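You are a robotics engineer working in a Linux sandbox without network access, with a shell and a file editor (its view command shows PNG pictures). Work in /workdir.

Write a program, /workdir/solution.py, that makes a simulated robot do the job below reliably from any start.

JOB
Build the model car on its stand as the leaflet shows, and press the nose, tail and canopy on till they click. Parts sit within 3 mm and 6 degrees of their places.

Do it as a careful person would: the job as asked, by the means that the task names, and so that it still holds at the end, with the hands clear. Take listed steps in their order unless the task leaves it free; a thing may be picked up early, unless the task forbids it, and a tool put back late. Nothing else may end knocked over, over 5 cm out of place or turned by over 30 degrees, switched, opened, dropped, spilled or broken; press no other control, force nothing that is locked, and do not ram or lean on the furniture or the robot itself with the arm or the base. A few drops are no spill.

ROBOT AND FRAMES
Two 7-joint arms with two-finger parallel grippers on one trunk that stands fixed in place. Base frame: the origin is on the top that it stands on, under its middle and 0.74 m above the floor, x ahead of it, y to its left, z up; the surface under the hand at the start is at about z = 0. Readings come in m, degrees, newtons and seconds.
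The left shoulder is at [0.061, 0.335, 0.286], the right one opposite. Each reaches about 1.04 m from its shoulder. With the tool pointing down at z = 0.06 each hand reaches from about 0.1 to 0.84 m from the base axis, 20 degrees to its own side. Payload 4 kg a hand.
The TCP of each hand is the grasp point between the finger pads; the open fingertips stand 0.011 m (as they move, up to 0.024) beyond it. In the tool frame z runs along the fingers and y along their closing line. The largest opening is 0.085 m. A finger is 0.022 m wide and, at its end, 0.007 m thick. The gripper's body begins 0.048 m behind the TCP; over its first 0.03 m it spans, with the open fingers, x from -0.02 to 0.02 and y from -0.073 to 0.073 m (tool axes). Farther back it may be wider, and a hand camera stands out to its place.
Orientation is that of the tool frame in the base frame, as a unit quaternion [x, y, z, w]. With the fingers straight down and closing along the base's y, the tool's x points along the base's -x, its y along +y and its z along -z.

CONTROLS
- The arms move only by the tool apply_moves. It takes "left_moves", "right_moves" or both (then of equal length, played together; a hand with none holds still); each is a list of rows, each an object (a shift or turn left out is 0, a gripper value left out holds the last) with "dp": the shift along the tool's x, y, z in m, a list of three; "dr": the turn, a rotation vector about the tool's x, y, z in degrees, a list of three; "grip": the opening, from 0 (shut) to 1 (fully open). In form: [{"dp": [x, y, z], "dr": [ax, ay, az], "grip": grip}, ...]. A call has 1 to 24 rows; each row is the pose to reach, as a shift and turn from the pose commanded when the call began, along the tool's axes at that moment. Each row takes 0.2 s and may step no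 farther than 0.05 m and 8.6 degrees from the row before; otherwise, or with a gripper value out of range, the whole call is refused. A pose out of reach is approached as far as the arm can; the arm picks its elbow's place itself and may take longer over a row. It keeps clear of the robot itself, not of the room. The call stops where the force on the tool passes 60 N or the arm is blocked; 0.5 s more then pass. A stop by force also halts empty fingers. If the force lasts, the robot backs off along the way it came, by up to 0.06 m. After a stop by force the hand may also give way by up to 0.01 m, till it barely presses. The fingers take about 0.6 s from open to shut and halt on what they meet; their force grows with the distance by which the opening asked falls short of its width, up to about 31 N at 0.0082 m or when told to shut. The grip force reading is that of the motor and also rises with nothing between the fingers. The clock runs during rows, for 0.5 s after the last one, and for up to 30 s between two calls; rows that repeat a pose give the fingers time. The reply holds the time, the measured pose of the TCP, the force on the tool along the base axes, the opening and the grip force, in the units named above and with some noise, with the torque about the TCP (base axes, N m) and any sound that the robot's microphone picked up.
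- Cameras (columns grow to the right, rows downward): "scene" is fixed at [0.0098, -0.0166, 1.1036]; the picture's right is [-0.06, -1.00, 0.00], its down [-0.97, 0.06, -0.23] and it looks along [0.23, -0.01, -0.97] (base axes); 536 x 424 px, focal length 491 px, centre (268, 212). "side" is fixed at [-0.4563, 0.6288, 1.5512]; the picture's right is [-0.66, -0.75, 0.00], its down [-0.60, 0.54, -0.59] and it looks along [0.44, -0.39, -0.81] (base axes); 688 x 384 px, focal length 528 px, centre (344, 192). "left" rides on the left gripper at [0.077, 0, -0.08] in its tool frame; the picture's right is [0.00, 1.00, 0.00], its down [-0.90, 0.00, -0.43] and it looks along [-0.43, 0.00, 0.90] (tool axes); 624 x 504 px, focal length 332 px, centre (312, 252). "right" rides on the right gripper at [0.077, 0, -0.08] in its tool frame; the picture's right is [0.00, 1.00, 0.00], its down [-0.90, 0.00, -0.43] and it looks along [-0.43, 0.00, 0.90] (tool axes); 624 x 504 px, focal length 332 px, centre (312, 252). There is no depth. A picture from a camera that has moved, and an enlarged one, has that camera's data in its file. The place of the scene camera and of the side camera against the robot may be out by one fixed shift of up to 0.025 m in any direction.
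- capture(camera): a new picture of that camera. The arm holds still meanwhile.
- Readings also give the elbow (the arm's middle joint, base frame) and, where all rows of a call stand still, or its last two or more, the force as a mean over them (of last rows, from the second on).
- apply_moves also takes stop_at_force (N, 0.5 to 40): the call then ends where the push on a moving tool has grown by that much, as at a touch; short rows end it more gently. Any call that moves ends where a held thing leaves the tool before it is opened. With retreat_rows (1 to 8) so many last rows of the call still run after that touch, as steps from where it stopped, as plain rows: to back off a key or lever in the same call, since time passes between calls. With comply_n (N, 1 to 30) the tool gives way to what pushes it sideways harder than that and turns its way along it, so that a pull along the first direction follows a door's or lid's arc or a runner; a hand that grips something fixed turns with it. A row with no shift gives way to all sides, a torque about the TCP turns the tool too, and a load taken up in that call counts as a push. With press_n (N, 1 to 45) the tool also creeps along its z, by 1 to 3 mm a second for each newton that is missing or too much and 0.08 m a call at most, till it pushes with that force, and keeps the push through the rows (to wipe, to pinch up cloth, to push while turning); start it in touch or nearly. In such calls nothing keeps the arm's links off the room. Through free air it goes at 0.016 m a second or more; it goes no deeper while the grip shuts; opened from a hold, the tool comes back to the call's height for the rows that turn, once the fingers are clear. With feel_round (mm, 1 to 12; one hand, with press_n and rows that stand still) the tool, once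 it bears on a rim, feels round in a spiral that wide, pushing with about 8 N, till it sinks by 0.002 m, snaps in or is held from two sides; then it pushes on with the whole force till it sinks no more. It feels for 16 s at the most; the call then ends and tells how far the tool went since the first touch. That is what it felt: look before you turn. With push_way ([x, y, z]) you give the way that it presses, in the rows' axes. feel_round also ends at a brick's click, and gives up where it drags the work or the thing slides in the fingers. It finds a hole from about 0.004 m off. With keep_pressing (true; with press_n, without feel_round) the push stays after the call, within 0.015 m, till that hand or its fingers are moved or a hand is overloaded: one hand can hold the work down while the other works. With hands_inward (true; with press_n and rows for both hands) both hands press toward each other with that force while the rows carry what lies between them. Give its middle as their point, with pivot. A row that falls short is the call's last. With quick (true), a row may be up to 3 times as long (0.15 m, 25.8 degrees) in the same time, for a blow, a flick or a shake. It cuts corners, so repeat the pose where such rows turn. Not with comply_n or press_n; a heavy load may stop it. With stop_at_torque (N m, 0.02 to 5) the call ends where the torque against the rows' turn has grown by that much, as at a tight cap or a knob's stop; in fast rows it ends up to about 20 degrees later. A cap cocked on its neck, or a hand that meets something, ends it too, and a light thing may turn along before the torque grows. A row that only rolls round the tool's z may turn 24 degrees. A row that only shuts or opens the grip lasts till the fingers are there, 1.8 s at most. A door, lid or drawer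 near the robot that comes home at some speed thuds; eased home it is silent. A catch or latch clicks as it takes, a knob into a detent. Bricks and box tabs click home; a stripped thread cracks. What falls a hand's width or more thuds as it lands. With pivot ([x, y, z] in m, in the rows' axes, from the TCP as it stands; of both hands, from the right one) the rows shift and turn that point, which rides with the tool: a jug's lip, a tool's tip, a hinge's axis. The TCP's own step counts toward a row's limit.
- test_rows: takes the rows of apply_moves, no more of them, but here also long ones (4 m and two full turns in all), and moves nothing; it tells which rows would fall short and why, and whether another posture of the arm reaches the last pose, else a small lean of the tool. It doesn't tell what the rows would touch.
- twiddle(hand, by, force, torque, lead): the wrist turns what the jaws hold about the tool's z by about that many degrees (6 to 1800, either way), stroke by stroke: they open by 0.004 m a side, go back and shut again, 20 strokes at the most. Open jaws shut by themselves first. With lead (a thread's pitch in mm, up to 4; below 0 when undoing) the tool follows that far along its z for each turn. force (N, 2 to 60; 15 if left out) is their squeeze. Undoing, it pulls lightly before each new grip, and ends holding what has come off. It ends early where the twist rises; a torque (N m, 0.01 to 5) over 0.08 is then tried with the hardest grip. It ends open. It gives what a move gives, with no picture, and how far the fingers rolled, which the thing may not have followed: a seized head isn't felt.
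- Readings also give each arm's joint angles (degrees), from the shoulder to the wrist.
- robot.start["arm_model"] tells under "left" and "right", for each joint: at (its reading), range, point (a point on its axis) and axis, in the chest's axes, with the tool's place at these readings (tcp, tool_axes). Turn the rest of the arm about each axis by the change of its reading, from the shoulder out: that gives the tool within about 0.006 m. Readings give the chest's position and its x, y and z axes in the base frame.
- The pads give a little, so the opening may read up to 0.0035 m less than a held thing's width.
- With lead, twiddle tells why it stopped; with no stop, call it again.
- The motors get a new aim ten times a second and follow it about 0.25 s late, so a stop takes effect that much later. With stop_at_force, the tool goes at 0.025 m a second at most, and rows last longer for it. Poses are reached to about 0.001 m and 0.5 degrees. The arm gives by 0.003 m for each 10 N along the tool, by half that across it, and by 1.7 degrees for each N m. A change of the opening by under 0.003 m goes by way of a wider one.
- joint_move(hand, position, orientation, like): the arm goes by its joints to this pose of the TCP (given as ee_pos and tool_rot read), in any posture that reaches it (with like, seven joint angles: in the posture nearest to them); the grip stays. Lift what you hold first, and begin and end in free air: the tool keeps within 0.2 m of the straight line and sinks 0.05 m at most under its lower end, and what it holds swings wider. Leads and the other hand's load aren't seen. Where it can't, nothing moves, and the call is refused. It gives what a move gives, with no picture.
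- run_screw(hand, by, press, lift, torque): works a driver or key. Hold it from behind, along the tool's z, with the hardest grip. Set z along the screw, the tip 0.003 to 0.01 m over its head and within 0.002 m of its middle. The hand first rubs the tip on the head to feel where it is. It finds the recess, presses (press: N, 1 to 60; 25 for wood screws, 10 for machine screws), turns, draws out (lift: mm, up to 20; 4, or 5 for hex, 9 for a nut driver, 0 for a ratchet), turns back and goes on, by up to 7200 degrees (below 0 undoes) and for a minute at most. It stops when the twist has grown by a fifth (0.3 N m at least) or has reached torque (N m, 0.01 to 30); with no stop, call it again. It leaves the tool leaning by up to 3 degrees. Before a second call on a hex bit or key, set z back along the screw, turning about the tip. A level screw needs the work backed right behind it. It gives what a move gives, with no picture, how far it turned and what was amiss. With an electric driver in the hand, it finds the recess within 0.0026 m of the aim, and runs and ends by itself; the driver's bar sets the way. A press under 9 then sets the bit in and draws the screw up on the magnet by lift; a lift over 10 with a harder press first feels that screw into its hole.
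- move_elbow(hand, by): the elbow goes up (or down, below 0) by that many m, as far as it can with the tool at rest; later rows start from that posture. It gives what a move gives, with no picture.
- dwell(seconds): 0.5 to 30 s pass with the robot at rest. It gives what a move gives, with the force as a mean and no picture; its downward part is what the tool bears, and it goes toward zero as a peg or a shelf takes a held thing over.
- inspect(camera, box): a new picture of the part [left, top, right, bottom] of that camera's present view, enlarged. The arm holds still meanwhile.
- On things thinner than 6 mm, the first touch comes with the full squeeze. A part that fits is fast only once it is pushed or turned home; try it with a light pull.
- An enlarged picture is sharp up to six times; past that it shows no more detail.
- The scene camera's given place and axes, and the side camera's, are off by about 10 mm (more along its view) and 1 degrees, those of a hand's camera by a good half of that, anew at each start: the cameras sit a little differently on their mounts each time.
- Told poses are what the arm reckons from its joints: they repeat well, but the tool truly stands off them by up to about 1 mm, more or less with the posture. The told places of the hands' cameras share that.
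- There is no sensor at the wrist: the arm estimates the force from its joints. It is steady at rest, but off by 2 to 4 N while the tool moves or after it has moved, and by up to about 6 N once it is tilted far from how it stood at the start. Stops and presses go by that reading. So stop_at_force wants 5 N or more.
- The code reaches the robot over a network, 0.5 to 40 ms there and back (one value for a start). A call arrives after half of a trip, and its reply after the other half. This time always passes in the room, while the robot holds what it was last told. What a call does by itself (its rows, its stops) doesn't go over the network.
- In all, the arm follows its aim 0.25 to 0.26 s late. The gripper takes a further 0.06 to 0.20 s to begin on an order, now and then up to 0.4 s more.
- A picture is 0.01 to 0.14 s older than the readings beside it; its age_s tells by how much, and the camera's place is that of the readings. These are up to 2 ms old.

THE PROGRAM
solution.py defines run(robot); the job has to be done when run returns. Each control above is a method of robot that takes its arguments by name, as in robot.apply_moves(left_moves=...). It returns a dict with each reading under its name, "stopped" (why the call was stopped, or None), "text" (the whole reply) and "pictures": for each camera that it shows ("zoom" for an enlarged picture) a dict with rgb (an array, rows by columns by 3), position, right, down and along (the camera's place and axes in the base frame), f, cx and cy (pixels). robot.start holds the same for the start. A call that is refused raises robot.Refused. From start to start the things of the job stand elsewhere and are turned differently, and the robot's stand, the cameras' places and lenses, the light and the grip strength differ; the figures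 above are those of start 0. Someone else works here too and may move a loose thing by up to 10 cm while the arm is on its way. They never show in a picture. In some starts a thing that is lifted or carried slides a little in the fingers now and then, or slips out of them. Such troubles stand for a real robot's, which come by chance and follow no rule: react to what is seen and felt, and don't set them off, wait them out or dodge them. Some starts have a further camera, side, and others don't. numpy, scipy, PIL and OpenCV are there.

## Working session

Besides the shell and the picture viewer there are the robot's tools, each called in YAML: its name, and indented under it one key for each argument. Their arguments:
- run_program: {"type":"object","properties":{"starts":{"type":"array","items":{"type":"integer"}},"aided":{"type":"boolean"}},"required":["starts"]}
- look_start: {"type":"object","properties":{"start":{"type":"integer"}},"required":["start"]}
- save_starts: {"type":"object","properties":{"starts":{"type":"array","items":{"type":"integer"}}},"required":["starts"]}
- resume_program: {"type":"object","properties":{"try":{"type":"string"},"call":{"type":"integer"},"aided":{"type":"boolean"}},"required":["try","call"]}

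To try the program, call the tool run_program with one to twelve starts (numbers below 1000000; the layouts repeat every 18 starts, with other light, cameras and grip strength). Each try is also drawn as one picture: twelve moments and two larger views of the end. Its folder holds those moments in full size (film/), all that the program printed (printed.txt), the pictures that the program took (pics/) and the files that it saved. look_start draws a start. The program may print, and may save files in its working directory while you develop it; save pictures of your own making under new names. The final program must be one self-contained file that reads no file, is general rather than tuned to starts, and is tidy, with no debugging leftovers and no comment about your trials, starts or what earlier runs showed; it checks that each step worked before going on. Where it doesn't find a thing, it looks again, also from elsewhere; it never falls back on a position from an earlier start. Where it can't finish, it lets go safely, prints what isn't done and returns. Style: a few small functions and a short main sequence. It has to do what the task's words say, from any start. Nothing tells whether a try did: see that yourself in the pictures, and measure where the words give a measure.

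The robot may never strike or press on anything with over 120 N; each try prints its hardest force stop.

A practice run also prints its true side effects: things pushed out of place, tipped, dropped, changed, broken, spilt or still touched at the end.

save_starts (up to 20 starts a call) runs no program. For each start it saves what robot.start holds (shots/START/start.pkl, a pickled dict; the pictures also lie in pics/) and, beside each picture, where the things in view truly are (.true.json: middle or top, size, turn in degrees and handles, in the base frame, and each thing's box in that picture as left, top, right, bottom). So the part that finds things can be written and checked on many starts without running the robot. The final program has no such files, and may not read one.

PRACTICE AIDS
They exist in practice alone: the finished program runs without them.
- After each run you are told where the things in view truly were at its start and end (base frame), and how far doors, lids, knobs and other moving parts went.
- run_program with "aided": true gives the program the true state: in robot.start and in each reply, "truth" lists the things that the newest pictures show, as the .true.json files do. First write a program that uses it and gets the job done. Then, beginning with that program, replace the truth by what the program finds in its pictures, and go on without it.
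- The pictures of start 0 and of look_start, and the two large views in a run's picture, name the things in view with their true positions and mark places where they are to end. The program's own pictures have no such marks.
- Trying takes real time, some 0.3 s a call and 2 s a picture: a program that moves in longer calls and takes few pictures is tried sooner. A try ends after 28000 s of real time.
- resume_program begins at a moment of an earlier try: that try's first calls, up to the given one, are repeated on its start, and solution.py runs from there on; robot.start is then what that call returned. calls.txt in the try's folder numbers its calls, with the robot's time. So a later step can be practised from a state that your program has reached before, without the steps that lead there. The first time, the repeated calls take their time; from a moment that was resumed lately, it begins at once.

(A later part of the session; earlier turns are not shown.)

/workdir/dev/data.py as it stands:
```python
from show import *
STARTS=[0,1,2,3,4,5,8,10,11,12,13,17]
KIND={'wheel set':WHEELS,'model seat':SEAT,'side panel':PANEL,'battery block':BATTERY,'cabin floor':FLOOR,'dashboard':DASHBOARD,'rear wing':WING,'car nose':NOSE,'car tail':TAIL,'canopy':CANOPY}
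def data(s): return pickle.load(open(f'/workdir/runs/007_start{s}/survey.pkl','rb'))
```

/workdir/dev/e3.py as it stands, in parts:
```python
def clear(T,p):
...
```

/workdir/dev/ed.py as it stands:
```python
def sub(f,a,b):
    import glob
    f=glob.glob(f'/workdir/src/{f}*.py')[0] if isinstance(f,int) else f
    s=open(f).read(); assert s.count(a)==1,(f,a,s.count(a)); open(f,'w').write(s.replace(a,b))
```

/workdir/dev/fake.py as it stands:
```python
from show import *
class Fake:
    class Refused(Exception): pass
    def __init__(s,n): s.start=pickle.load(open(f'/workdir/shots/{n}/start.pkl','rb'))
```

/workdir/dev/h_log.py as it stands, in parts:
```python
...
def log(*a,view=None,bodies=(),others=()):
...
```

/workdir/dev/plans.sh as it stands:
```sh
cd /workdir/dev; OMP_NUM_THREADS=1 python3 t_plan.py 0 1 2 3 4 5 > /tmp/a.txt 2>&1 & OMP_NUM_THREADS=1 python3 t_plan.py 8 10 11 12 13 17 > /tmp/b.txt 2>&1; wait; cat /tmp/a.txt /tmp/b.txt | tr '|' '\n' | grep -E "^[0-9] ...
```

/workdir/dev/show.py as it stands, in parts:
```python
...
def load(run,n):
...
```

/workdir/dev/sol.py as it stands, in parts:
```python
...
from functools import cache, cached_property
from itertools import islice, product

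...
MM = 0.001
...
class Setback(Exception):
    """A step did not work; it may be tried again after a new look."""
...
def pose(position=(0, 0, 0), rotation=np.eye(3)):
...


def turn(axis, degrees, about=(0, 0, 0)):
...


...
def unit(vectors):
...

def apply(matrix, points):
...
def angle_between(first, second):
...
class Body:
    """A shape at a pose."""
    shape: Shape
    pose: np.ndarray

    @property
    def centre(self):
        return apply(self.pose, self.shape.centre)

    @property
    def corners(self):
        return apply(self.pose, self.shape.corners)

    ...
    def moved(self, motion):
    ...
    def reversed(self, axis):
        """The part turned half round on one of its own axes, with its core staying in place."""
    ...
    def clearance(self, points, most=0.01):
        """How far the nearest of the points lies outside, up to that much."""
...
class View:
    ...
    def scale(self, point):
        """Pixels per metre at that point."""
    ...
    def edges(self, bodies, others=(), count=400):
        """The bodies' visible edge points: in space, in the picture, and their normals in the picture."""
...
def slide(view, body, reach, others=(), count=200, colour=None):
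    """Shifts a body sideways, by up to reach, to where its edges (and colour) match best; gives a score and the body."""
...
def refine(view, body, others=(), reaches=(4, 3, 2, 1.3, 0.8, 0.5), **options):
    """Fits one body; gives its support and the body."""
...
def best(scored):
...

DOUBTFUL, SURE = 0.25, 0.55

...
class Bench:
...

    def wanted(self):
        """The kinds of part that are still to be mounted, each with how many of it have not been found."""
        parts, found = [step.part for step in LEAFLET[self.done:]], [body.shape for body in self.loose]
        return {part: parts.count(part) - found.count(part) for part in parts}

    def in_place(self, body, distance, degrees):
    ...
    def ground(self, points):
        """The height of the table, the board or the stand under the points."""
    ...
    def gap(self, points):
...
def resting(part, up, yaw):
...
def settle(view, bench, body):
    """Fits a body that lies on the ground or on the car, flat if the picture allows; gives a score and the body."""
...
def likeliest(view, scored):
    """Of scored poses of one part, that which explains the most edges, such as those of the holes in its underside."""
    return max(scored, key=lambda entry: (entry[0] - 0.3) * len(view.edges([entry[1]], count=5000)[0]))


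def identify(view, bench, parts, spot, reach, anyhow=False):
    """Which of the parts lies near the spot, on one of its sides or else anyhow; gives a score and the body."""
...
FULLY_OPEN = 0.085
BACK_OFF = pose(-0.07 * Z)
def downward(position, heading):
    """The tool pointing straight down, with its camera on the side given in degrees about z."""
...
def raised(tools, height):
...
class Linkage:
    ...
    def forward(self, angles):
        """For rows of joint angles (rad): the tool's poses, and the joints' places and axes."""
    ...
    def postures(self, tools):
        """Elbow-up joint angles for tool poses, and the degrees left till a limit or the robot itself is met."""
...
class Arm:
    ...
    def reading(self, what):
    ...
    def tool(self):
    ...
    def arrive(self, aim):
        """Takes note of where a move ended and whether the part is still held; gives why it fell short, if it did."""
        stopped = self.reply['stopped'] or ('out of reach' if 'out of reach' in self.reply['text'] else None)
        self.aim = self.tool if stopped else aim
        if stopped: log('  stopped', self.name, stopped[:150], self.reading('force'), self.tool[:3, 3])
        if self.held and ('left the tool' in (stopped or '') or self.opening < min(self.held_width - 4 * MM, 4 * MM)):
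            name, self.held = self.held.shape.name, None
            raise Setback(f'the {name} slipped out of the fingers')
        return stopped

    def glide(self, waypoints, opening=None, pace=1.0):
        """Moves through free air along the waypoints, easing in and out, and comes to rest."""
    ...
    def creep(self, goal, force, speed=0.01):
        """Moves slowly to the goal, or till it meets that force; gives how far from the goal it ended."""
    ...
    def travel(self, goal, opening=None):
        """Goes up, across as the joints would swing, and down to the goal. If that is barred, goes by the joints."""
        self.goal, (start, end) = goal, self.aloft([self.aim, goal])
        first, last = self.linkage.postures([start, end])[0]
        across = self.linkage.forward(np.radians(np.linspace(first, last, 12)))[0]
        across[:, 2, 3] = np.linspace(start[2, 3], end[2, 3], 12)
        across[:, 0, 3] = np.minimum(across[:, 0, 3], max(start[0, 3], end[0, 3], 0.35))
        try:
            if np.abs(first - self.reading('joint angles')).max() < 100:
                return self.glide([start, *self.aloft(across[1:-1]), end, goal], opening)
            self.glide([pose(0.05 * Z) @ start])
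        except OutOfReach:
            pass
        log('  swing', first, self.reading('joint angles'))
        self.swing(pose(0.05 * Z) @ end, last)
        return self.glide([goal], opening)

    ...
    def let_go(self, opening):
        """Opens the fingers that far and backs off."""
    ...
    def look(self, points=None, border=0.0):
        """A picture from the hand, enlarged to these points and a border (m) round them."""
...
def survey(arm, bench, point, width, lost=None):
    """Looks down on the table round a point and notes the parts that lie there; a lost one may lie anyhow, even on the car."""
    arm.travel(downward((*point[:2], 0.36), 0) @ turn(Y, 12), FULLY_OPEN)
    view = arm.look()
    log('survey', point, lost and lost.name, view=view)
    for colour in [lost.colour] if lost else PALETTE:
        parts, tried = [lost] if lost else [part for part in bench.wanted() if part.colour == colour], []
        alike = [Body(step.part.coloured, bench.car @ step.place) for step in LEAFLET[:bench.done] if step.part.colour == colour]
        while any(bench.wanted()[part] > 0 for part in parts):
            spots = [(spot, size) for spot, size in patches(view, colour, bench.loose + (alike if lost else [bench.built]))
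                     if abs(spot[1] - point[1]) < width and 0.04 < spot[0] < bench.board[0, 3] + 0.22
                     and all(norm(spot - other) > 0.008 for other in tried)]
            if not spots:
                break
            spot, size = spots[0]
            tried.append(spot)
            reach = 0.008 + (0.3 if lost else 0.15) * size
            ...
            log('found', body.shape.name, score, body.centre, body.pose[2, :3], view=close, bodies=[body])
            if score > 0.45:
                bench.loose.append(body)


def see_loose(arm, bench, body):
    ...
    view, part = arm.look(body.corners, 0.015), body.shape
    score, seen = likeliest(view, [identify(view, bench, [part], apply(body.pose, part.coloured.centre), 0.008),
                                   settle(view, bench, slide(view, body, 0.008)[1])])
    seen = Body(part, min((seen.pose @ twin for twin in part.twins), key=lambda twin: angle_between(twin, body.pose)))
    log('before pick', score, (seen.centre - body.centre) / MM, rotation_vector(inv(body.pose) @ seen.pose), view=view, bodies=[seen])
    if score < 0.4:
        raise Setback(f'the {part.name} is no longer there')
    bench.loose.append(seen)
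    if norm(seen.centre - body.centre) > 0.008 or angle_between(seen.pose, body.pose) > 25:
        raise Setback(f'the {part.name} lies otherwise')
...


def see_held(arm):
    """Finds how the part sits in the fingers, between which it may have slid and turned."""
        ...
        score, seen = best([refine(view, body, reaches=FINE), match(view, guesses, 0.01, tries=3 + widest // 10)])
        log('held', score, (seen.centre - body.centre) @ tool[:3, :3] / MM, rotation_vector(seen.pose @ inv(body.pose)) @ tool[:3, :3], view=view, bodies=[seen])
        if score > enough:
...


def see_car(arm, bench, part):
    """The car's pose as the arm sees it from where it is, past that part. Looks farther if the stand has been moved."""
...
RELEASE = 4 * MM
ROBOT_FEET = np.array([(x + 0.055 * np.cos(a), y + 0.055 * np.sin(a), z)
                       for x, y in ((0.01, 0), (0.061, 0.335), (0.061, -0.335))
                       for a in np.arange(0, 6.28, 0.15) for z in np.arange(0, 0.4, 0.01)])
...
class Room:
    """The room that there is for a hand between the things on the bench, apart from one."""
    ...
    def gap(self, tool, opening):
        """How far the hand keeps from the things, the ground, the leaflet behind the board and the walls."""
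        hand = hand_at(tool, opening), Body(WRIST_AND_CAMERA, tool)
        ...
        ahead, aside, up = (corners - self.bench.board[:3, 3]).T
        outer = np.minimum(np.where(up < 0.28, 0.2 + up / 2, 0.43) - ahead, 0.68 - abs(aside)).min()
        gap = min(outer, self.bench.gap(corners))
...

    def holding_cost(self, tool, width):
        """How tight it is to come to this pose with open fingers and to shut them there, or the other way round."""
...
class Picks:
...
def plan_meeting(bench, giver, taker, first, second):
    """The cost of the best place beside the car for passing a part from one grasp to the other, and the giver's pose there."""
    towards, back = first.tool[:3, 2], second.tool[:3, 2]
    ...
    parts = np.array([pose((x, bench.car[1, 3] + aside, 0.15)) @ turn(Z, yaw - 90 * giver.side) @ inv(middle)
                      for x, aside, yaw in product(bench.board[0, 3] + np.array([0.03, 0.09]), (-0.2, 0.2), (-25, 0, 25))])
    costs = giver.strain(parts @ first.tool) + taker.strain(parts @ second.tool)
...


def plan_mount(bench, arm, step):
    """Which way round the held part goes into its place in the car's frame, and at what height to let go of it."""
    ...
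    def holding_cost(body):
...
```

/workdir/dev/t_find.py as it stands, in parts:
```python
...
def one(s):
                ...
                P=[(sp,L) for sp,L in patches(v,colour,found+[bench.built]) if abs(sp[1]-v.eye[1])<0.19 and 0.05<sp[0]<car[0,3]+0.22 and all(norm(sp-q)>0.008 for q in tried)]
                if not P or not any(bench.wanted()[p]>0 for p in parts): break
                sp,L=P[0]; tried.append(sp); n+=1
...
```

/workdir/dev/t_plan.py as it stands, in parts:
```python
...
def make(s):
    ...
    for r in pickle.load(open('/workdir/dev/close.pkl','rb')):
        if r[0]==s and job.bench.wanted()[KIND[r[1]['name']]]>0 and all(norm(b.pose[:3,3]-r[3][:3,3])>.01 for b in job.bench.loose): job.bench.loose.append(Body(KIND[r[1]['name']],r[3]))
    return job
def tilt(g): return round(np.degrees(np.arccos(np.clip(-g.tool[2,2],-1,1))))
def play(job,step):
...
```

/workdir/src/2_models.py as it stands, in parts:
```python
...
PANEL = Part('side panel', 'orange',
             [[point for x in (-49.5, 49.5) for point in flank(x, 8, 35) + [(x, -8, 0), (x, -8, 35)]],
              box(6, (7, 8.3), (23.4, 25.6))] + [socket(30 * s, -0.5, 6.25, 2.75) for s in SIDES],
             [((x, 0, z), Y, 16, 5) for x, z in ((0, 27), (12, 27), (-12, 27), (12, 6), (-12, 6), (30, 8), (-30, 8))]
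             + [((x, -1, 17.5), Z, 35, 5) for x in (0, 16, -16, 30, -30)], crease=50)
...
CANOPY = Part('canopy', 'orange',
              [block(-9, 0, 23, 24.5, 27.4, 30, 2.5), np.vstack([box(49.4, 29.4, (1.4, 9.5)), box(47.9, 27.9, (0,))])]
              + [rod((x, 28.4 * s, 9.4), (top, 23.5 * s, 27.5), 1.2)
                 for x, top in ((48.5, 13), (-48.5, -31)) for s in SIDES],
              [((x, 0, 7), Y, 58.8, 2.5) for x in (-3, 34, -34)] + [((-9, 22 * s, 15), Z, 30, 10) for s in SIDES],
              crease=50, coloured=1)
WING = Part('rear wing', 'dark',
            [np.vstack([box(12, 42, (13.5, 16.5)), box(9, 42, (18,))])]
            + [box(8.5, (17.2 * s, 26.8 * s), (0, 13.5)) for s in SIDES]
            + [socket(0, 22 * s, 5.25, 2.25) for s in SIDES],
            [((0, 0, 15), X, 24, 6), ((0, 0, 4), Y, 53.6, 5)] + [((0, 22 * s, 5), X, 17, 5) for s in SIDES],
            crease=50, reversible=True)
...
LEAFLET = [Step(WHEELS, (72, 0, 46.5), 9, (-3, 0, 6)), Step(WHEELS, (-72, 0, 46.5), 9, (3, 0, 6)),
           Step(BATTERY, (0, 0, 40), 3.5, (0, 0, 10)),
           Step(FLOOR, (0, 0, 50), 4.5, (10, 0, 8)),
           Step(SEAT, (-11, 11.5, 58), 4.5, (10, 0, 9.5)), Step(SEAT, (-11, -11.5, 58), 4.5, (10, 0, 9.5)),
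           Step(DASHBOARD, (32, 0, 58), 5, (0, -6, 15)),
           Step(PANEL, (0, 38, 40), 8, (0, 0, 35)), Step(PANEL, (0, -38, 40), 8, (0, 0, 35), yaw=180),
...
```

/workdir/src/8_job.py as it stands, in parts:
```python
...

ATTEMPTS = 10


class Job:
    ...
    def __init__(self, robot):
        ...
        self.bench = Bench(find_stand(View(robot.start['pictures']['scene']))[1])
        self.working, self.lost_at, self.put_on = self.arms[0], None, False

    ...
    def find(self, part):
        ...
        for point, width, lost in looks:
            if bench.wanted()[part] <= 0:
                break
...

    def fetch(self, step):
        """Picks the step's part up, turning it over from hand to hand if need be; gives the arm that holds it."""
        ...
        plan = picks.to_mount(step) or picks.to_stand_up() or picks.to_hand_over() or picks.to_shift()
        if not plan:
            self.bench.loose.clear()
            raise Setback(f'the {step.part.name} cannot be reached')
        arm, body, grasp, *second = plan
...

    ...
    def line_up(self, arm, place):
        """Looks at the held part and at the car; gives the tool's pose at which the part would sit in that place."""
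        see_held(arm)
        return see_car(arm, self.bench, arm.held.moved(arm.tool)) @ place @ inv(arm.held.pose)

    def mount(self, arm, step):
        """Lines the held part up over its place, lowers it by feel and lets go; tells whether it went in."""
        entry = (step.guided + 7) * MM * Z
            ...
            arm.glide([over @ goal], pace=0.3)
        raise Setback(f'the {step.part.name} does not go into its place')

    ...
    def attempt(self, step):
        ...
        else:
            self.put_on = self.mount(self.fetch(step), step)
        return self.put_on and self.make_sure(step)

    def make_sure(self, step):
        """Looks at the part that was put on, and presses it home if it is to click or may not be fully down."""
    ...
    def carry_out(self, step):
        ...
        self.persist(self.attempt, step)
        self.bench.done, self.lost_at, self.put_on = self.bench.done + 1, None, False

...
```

```bash
cd /workdir && PYTHONPATH=dev python3 - <<'E'
from ed import sub
sub(1,'''    """A shape at a pose."""
    shape: Shape
    pose: np.ndarray
''','''    """A shape at a pose, and how clearly it was seen there."""
    shape: Shape
    pose: np.ndarray
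    score: float = 1
''')
sub(1,"from itertools import islice, product","from itertools import cycle, islice, product")
sub(4,"DOUBTFUL, SURE = 0.25, 0.55","DOUBTFUL, LIKELY, SURE = 0.25, 0.45, 0.55")
sub(4,'''    def wanted(self):
        """The kinds of part that are still to be mounted, each with how many of it have not been found."""
        parts, found = [step.part for step in LEAFLET[self.done:]], [body.shape for body in self.loose]
        return {part: parts.count(part) - found.count(part) for part in parts}
''','''    def wanted(self, colour):
        """The kinds of part of this colour that are still to be mounted."""
        return list(dict.fromkeys(step.part for step in LEAFLET[self.done:] if step.part.colour == colour))

    def missing(self, part, score=SURE):
        """Whether more of this kind are still to be mounted than have been seen that clearly."""
        found = sum(body.shape is part and body.score > score for body in self.loose)
        return found < sum(step.part is part for step in LEAFLET[self.done:])
''')
sub(4,'''    return max(scored, key=lambda entry: (entry[0] - 0.3) * len(view.edges([entry[1]], count=5000)[0]))
''','''    def merit(score, body):
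        cells = np.rint(view.edges([body], count=5000)[1] / (1.5 * MM * view.scale(body.centre)))
        return score * len(np.unique(cells, axis=0)) ** 0.3

    score, body = max(scored, key=lambda entry: merit(*entry))
    return score, replace(body, score=score)
''')
sub(6,'''    arm.travel(downward((*point[:2], 0.36), 0) @ turn(Y, 12), FULLY_OPEN)
    view = arm.look()
''','''    def near(spot):
        return abs(spot[1] - point[1]) < width and 0.04 < spot[0] < bench.board[0, 3] + 0.22

    arm.travel(downward((*point[:2], 0.36), 0) @ turn(Y, 12), FULLY_OPEN)
    view = arm.look()
    bench.loose = [body for body in bench.loose if body.score > SURE or not near(body.centre)]
''')
sub(6,"[lost] if lost else [part for part in bench.wanted() if part.colour == colour], []","[lost] if lost else bench.wanted(colour), []")
sub(6,"while any(bench.wanted()[part] > 0 for part in parts):","while any(map(bench.missing, parts)):")
sub(6,'''                     if abs(spot[1] - point[1]) < width and 0.04 < spot[0] < bench.board[0, 3] + 0.22
                     and all(''','''                     if near(spot) and all(''')
sub(6,"            if score > 0.45:\n                bench.loose.append(body)","            if score > LIKELY:\n                bench.loose.append(body)")
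sub(6,'''    score, seen = likeliest(view, [identify(view, bench, [part], apply(body.pose, part.coloured.centre), 0.008),
                                   settle(view, bench, slide(view, body, 0.008)[1])])
    seen = Body(part, min((seen.pose @ twin for twin in part.twins), key=lambda twin: angle_between(twin, body.pose)))
''','''    score, seen = best(settle(view, bench, guess) for guess in (body, slide(view, body, 0.008)[1]))
    afresh = identify(view, bench, bench.wanted(part.colour), apply(body.pose, part.coloured.centre), 0.008)
    score, seen = likeliest(view, [(1.03 * score, seen), afresh])
    seen.pose = min(seen.pose @ seen.shape.twins, key=lambda twin: angle_between(twin, body.pose))
''')
sub(6,'''    if score < 0.4:
        raise Setback(f'the {part.name} is no longer there')''','''    if score < LIKELY:
        raise Setback(f'the {part.name} is no longer there')''')
sub(6,"    if norm(seen.centre - body.centre) > 0.008 or","    if seen.shape is not part or norm(seen.centre - body.centre) > 0.008 or")
sub(6,'''        log('held', score,''','''        if body.shape is PANEL:
            score, seen = likeliest(view, [(1.03 * score, seen)] + [refine(view, seen.reversed(axis)) for axis in (X, Y, Z)])
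        log('held', score,''')
sub(7,"0.68 - abs(aside)).min()","0.61 + aside).min()")
sub(7,"the leaflet behind the board and the walls.","the leaflet, and the walls behind it and to the right.")
sub(7,"(-0.2, 0.2), (-25, 0, 25))","(0.18, 0.24), (-25, 0, 25))")
sub(7,"The cost of the best place beside the car","The cost of the best place left of the car")
sub(8,"            if bench.wanted()[part] <= 0:","            if not bench.missing(part, LIKELY if lost or self.lost_at is None else SURE):")
sub(8,'''        if not plan:
            self.bench.loose.clear()
''','''        if not plan:
            self.bench.loose = [body for body in self.bench.loose if body.shape is not step.part and body.score > SURE]
''')
sub(8,'''        """Looks at the held part and at the car; gives the tool's pose at which the part would sit in that place."""
        see_held(arm)
        return see_car(arm, self.bench, arm.held.moved(arm.tool)) @ place @ inv(arm.held.pose)
''','''        """Looks at the held part and at the car; gives the tool's pose that seats the part, if that is right below."""
        see_held(arm)
        goal = see_car(arm, self.bench, arm.held.moved(arm.tool)) @ place @ inv(arm.held.pose)
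        return goal if norm((goal - arm.tool)[:2, 3]) < 5 * MM and angle_between(goal, arm.tool) < 6 else None

    def insert(self, arm, step, place, height):
        """Lowers the held part from over its place, the last bit by feel; tells whether it went in."""
        entry, outward = (step.guided + 7) * MM * Z, 1.5 * MM * unit(self.bench.car[:3, :2] @ step.position[:2])
        if (goal := self.line_up(arm, place)) is None:
            return False
        arm.glide([raised(pose(outward) @ goal, arm.aim[2, 3])])
        if arm.creep(pose(entry + outward) @ goal, 8, speed=0.025) > 2 * MM or (goal := self.line_up(arm, place)) is None:
            return False
        goal = pose(next(self.nudges)) @ goal
        arm.glide([pose(entry) @ goal])
        self.sounds.clear()
        arm.creep(pose(height * Z) @ goal, 8)
        log('  lowered', height / MM, (arm.tool - goal)[:3, 3] / MM, arm.reading('force'))
        return (arm.tool - goal)[2, 3] < max(height + MM, step.guided * MM)
''')
s=open('src/8_job.py').read(); a=s.index('        """Lines the held part up over its place'); b=s.index("        raise Setback(f'the {step.part.name} does not go into")
s=s[:a]+'''        """Carries the held part to its place, puts it in and lets go; tells whether this grasp allowed that."""
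        for _ in range(4):
            if not (plan := plan_mount(self.bench, arm, step)):
                return False
            place, height = plan
            over = pose((arm.skyline - Body(step.part, place).corners[:, 2].min()) * Z)
            arm.travel(over @ self.bench.car @ place @ inv(arm.held.pose))
            if self.insert(arm, step, place, height):
                self.put_on = True
                arm.let_go(arm.held_width + RELEASE)
                return True
            arm.glide([raised(arm.aim, arm.goal[2, 3])], pace=0.3)
'''+s[b:]
open('src/8_job.py','w').write(s)
sub(8,'''        else:
            self.put_on = self.mount(self.fetch(step), step)
        return self.put_on and self.make_sure(step)
''','''        return (self.put_on or self.mount(self.fetch(step), step)) and self.make_sure(step)
''')
sub(8,"self.working, self.lost_at, self.put_on = self.arms[0], None, False","self.working, self.lost_at, self.put_on, self.nudges = self.arms[0], None, False, cycle(NUDGES)")
sub(8,"        self.bench.done, self.lost_at, self.put_on = self.bench.done + 1, None, False","        self.bench.done += 1\n        self.lost_at, self.put_on, self.nudges = None, False, cycle(NUDGES)")
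sub(8,"ATTEMPTS = 10\n","ATTEMPTS = 14\nNUDGES = 0.7 * MM * np.array([0 * X, 0 * X, Y, -Y, 0 * X, X, -X])\n")
sub(5,'''        across = self.linkage.forward(np.radians(np.linspace(first, last, 12)))[0]
''','''        across, joints, _ = self.linkage.forward(np.radians(np.linspace(first, last, 12)))
        log('  elbow', self.name, self.reading('elbow'), joints[0, 3])
''')
sub(5,'''        if stopped: log('  stopped',''','''        if self.name == 'right' and self.reading('elbow')[1] < -0.5: log('  wide', self.reading('elbow'), self.tool[:3, 3], self.tool[:3, 2], self.reading('joint angles'))
        if stopped: log('  stopped',''')
sub('dev/t_plan.py',"job.bench.wanted()[KIND[r[1]['name']]]>0","job.bench.missing(KIND[r[1]['name']])")
sub('dev/t_find.py',"any(bench.wanted()[p]>0 for p in parts)","any(map(bench.missing,parts))")
E
./build.sh dev/h_log.py; grep -n "wanted" src/*.py; dev/plans.sh
```

```text
src/4_search.py:42:    def wanted(self, colour):
src/4_search.py:53:        wanted = Body(LEAFLET[self.done].part, self.car @ LEAFLET[self.done].place)
src/4_search.py:54:        return body and norm((body.centre - wanted.centre)[:2]) < distance and angle_between(body.pose, wanted.pose) < degrees
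src/6_look.py:69:        parts, tried = [lost] if lost else bench.wanted(colour), []
src/6_look.py:91:    afresh = identify(view, bench, bench.wanted(part.colour), apply(body.pose, part.coloured.centre), 0.008)
0 12s wheel:l15/2 h7.5 | seat:UPl62/3 down1 l18/1 h0 | side :HANDl165/5>30/1 down1 r0/1 h5 | canop:l15/8 h4 
1 4s wheel:l0/2 h6 | canop:r15/13 h4 
2 5s wheel:l0/2 h6 | cabin:UPl45/9 down1 l0/2 h0 | seat:HANDl120/4>18/1 h0 
3 5s wheel:l0/2 h6 | seat:UPl45/7 down1 l23/1 h0 
4 6s wheel:r15/2 h7.5 | side :UPr45/3 down1 r15/3 h3.5 | canop:r15/8 h4 
5 5s wheel:l0/2 h6 | seat:UPl62/3 down1 l18/1 h0 
8 11s wheel:l0/2 h6 | side :UPl30/5 down1 l0/1 h5 | nose:UPr15/4 down1 l17/4 h0 
10 9s wheel:l0/2 h6 | seat:HANDr105/4>18/1 down1 r18/1 h0 | seat:SHIFTl76/6 down0 UPl62/4 down1 l18/1 h0 | canop:UPr45/6 down1 r0/2 h4 
11 5s wheel:l0/2 h6 | seat:UPl62/4 down1 l18/1 h0 | canop:NONE!! 
12 6s wheel:l0/2 h6 | dashb:r30/10 h3.5 | side :HANDr90/3>15/3 down1 l0/1 h5 
13 6s wheel:l0/2 h6 | seat:UPl48/2 down1 r18/1 h0 | rear :HANDr180/3>45/1 down1 r0/1 h0
17 5s wheel:l0/2 h6 | seat:UPr62/3 down1 r18/1 h0 | side :HANDr90/3>0/2 down1 l0/1 h5 | canop:r15/13 h4 |
```

```bash
cd /workdir/dev; cat > /tmp/t1.py <<'E'
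import sys; sys.path.insert(0,'/workdir/dev')
from t_plan import *
for s in (11,17):
    job=make(s); B=job.bench
    B.loose=[b for b in B.loose if b.shape in(CANOPY,WING)]; B.done=11
    for b in B.loose:
        if b.shape is CANOPY:
            print(s,b.centre,'z axis',b.pose[:3,2],'x axis',b.pose[:3,0],B.board[:3,3])
            room=Room(B,b)
            for g in sorted(CANOPY.grasps,key=lambda g:g.cost)[:60]:
                T=b.pose@g.tool
                if T[2,2]<-0.6:
                        c=room.holding_cost(T,g.width)
                        out=[]
                        for arm in job.arms:
                            low=np.array([T,T@BACK_OFF]); a,sp=arm.linkage.postures([low,raised(low,0.17)])
                            out+= [arm.name[0],sp.round(0), a[sp.argmin()].round(0)]
                        print('   ',tilt(g),round(g.cost,1),(T[:2,3]-.31*T[:2,2]).round(2),round(c,1),*out)
E
OMP_NUM_THREADS=1 python3 /tmp/t1.py | cut -c1-220 | sed -E 's/ +/ /g' | awk '/axis/{n=0} n++<20 && n%2==1'
cat > t_grid.py <<'E'
from t_plan import *
from multiprocessing import Pool
def one(a):
    s,k,upright=a; rng=np.random.default_rng(k); job=make(s); B=job.bench; st=LEAFLET[k]; B.done=k; rows=[]
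    for x in np.arange(0.52,0.07,-0.06):
        r=''
        for y in np.arange(0.5,-0.51,-0.1):
            ups=[u for u in st.part.rests if (u[2]>0.9)==upright] or [Z]
            b=resting(st.part,ups[rng.integers(len(ups))],rng.uniform(0,360)); b=b.moved(pose(np.array([x,y+B.car[1,3],0.1])-b.centre)); b=b.moved(pose(-Z*B.gap(b.cloud)))
            B.loose=[]; 
            if B.ground(b.cloud).max()>0.02 or b.clearance(ROBOT_FEET)<0.003 or min(norm(b.centre[:2]-c) for c in ((0,0),(.06,.335),(.06,-.335)))<0.06: r+=' '; continue
            B.loose=[b]
            for arm in job.arms: arm.held=None
            try: o=play(job,st)
            except Setback: o='X!!'
            r+='N' if 'NONE' in o else 'L' if 'LOOP' in o else 'X' if '!!' in o else 's' if 'SHIFT' in o else 'h' if 'HAND' in o else 'u' if 'UP' in o else '.'
        rows.append(r)
    return [st.part.name[:11].ljust(11)]+rows
if __name__=='__main__':
    for s in map(int,sys.argv[2:]):
        res=Pool(2).map(one,[(s,k,sys.argv[1]=='up') for k in (1,2,3,5,6,8,9,10,11,12)],1)
        for line in zip(*res): print('|'.join(line))
E
time OMP_NUM_THREADS=1 timeout 550 python3 t_grid.py up 3 0
```

```text
11 [ 0.187 -0.346 0.025] z axis [-0.295 0. 0.955] x axis [ 0.175 -0.983 0.055] [0.304 0.006 0. ]
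 45 1.5 [ 0.16 -0.57] inf l [-90. -90. -90. -90.] [ 84. 88. 0. 9. 7. 124. -12.] r [ 3. 11. 7. 14.] [-67. 49. 0. 142. -37. 35. 34.]
 0 1.6 [ 0.09 -0.34] inf l [-29. -34. -29. -34.] [ 89. 62. 0. 45. 18. 74. -15.] r [-90. -30. -11. -12.] [ -23. 32. 0. -179. 2. -49. -58.]
 30 1.7 [ 0.13 -0.5 ] inf l [-90. -90. -90. -90.] [ 85. 85. 0. 9. 10. 114. -10.] r [-10. -3. -1. 4.] [-67. 43. 0. 155. -73. 21. 69.]
17 [ 0.206 -0.476 0.026] z axis [-0.166 -0.119 0.979] x axis [0.951 0.241 0.191] [ 0.306 -0.096 0. ]
 60 1.1 [ 0.45 -0.43] inf l [-90. -90. -90. -90.] [ 63. 88. 0. 13. -40. 94. -75.] r [29. 38. 31. 27.] [-11. 37. 0. 105. 17. 85. 19.]
 45 1.5 [ 0.39 -0.45] inf l [-90. -90. -90. -90.] [ 67. 86. 0. 9. -28. 93. -82.] r [19. 26. 24. 30.] [-20. 43. 0. 126. 23. 44. 15.]
 0 1.6 [ 0.15 -0.51] 0.7 l [-90. -90. -90. -90.] [ 84. 84. 0. 5. 9. 96. -98.] r [-6. -1. 6. 7.] [-64. 30. 0. 151. -83. 12. 162.]
 30 1.7 [ 0.31 -0.47] 1.7 l [-90. -90. -90. -90.] [ 72. 84. 0. 7. -16. 93. -88.] r [ 9. 15. 17. 21.] [-29. 34. 0. 136. 22. 28. 24.]
wheel set  |battery blo|cabin floor|seat       |dashboard  |side panel |nose       |tail       |canopy     |rear wing  
NNNNNNNNNNN|NNNNNNNNNNN|NNNNNN.NNNN|NNNNNNNNNNN|NNNNNNNNNNN|N.NNuuuuuuN|NuNuuNNNNNN|NuuNNNuNNNN|N.u.N..N.NN|NNNNNNNNNNN
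...........|...........|...........|u.....u...u|...........|...........|.u.u.....uu|...........|...........|...........
.....  ....|...........|.... N ....|...........|...........|....   ....|....   ....|....   ....|....   ....|....  .....
....   ....|....   ....|....   ....|....   ....|....   ....|....   ....|....   ....|....   ....|....   ....|....   ....
....   ....|....   ....|....   ....|....   ....|....   ....|....   ....|....   ....|....   ....|....   ....|....   ....
..... .....|....   ...u|....   ....|.........u.|...........|.... . ....|....   .u.u|....   ...u|....   ...u|....  N...u
...........|...........|uu.........|..u......uu|...........|.........uN|..u.....uN.|........ .N|.. ......N.|...........
.  .. .. ..|.  .....  u|.  .. ..  u|.u u....  u|.u ..... N.|.u .....  u|u  uu .u  N|.  .. ..  N|.  .. ..  u|.N .. ..  u
wheel set  |battery blo|cabin floor|seat       |dashboard  |side panel |nose       |tail       |canopy     |rear wing  
NNNNNNNNNNN|NNNNNNNNNNN|NNNNNN.NNNN|NNNNNNNNNNN|NNNNNNNNNNN|N.NNuuuuuuN|NuNuuNNNNNN|NuNNNNuNNNN|N.u.N..N.NN|NNNNNNNNNNN
...........|...........|...........|......u...u|...........|...........|uu.u.....uu|...........|...........|...........
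.....  ....|...........|.... N ....|...........|...........|....   ....|....   ....|....   ....|....   ....|....  .....
....   ....|....   ....|....   ....|....   ....|....   ....|....   ....|....   ....|....   ....|....   ....|....   ....
....   ....|....   ....|....   ....|....   ....|....   ....|....   ....|....   ....|....   ....|....   ....|....   ....
..... .....|....   ....|....   .u..|u........u.|.....N.....|.... . ....|....   u...|....   ....|....   ....|....  N....
. .........|...........|.N.....u...|..u........|.......N...|...........|.N.........|. .........|u ..... ...|.u.......u.
  .. ..  ..|  ..u..  ..|  ..N..  u.|u ..u..  ..|u ..... u..|  ..... u..|  uu u.  .u|  .. ..  ..|  .. ..  ..|  .. .. N..
real	4m12.697s
user	8m8.291s
sys	0m0.799s
```

```bash
cd /workdir/dev; sed -i 's/for s in (11,17)/for s in (11,)/; s/\[:60\]//; s/T\[2,2\]<-0.6/T[2,2]<-0.3/; s/^\( *\)print(.   .,tilt/\1if c<np.inf: print("   ",tilt/' /tmp/t1.py; OMP_NUM_THREADS=1 python3 /tmp/t1.py | cut -c1-220 | sed -E 's/ +/ /g' | head -24; python3 - <<'E'
import json,glob
for s in range(18):
    seen={}
    for f in glob.glob(f'/workdir/shots/{s}/pics/*.true.json'):
        d=json.load(open(f)); d=d if isinstance(d,list) else d.get('things',d)
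        for t in d:
            m=t.get('middle') or t.get('centre') or t.get('top')
            if m and m[2]<0.04 and (min((m[0]-.061)**2+(abs(m[1])-.335)**2,9)**.5<0.17 or m[0]<0.12 or 0.475<m[0]<0.56): seen[t['name'],round(m[0],2),round(m[1],2)]=round(t.get('turn',t.get('yaw',0)))
    print(s,*[f'{k[0]}({k[1]},{k[2]}){v}' for k,v in seen.items()])
E
```

```text
11 [ 0.187 -0.346 0.025] z axis [-0.295 0. 0.955] x axis [ 0.175 -0.983 0.055] [0.304 0.006 0. ]
 30 4.1 [ 0.13 -0.5 ] 2.1 l [-90. -90. -90. -90.] [ 85. 85. 0. 9. 10. 114. -10.] r [-10. -3. -0. 4.] [-68. 42. 0. 155. -70. 21. 66.]
 15 6.2 [ 0.12 -0.46] 0.9 l [-90. -90. -90. -90.] [ 86. 83. 0. 9. 14. 101. -8.] r [-19. -11. -3. -2.] [ -67. 38. 0. 164. -124. 23. 117.]
 30 7.1 [ 0.13 -0.51] 2.1 l [-90. -90. -90. -90.] [ 85. 85. 0. 9. 10. 114. -10.] r [-10. -2. -0. 4.] [-68. 41. 0. 155. -68. 22. 64.]
 15 8.6 [ 0.12 -0.46] 0.9 l [-90. -90. -90. -90.] [ 86. 83. 0. 9. 14. 102. -8.] r [-18. -10. -3. -2.] [ -67. 37. 0. 163. -122. 22. 115.]
 15 13.0 [ 0.12 -0.46] 0.9 l [-90. -90. -90. -90.] [ 86. 83. 0. 9. 14. 102. -8.] r [-18. -10. -3. -2.] [ -67. 37. 0. 163. -120. 22. 114.]
0 car nose(0.21,-0.32)84
1 car tail(0.18,-0.28)178
2 model seat(0.48,0.38)168 model seat(0.17,0.29)13 cabin floor(0.15,0.4)103
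3 wheel set(0.15,0.37)165 model seat(0.14,0.28)1 dashboard(0.13,0.2)-164 canopy(0.21,-0.28)-24
4 side panel(0.16,-0.41)45 battery block(0.12,-0.1)-49
5
6 wheel set(0.18,0.22)55 side panel(0.49,-0.05)-80 car nose(0.14,-0.22)-87
7 wheel set(0.48,0.4)-12 dashboard(0.13,0.23)172 canopy(0.18,-0.29)24
8 wheel set(0.09,0.2)125 side panel(0.1,0.02)-80
9 wheel set(0.48,0.38)-13 wheel set(0.14,0.23)-120 cabin floor(0.18,0.35)-24 rear wing(0.15,-0.25)152
10 wheel set(0.21,0.4)92 side panel(0.49,-0.09)-79 battery block(0.09,0.12)-172 canopy(0.21,-0.39)30
11 dashboard(0.2,0.36)-34 canopy(0.19,-0.34)-80
12 dashboard(0.18,0.39)-110
13 model seat(0.16,0.28)-78 side panel(0.21,-0.4)-86 car nose(0.15,-0.19)64
14 wheel set(0.15,0.33)155
15 wheel set(0.14,0.25)94 side panel(0.48,-0.03)-117 rear wing(0.49,-0.39)180
16 model seat(0.17,0.33)28 battery block(0.48,0.2)117 dashboard(0.15,0.24)73 canopy(0.22,-0.32)-13
17 car nose(0.17,-0.37)72
```

```bash
cd /workdir && wc -l src/*.py && cat build.sh
```

```text
  193 src/1_geometry.py
  203 src/2_models.py
  195 src/3_vision.py
  147 src/4_search.py
  223 src/5_arm.py
  148 src/6_look.py
  179 src/7_plan.py
  235 src/8_job.py
 1523 total
#!/bin/bash
cd /workdir
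python3 - "$@" <<'PY'
import sys,glob
parts=[open(f).read().strip('\n') for f in sorted(glob.glob('src/*.py'))+sys.argv[1:]]
open('solution.py','w').write('\n\n\n'.join(parts)+'\n')
open('dev/sol.py','w').write('\n\n\n'.join(parts[:len(parts)-len(sys.argv[1:])])+'\n')
PY
python3 -m py_compile solution.py
```

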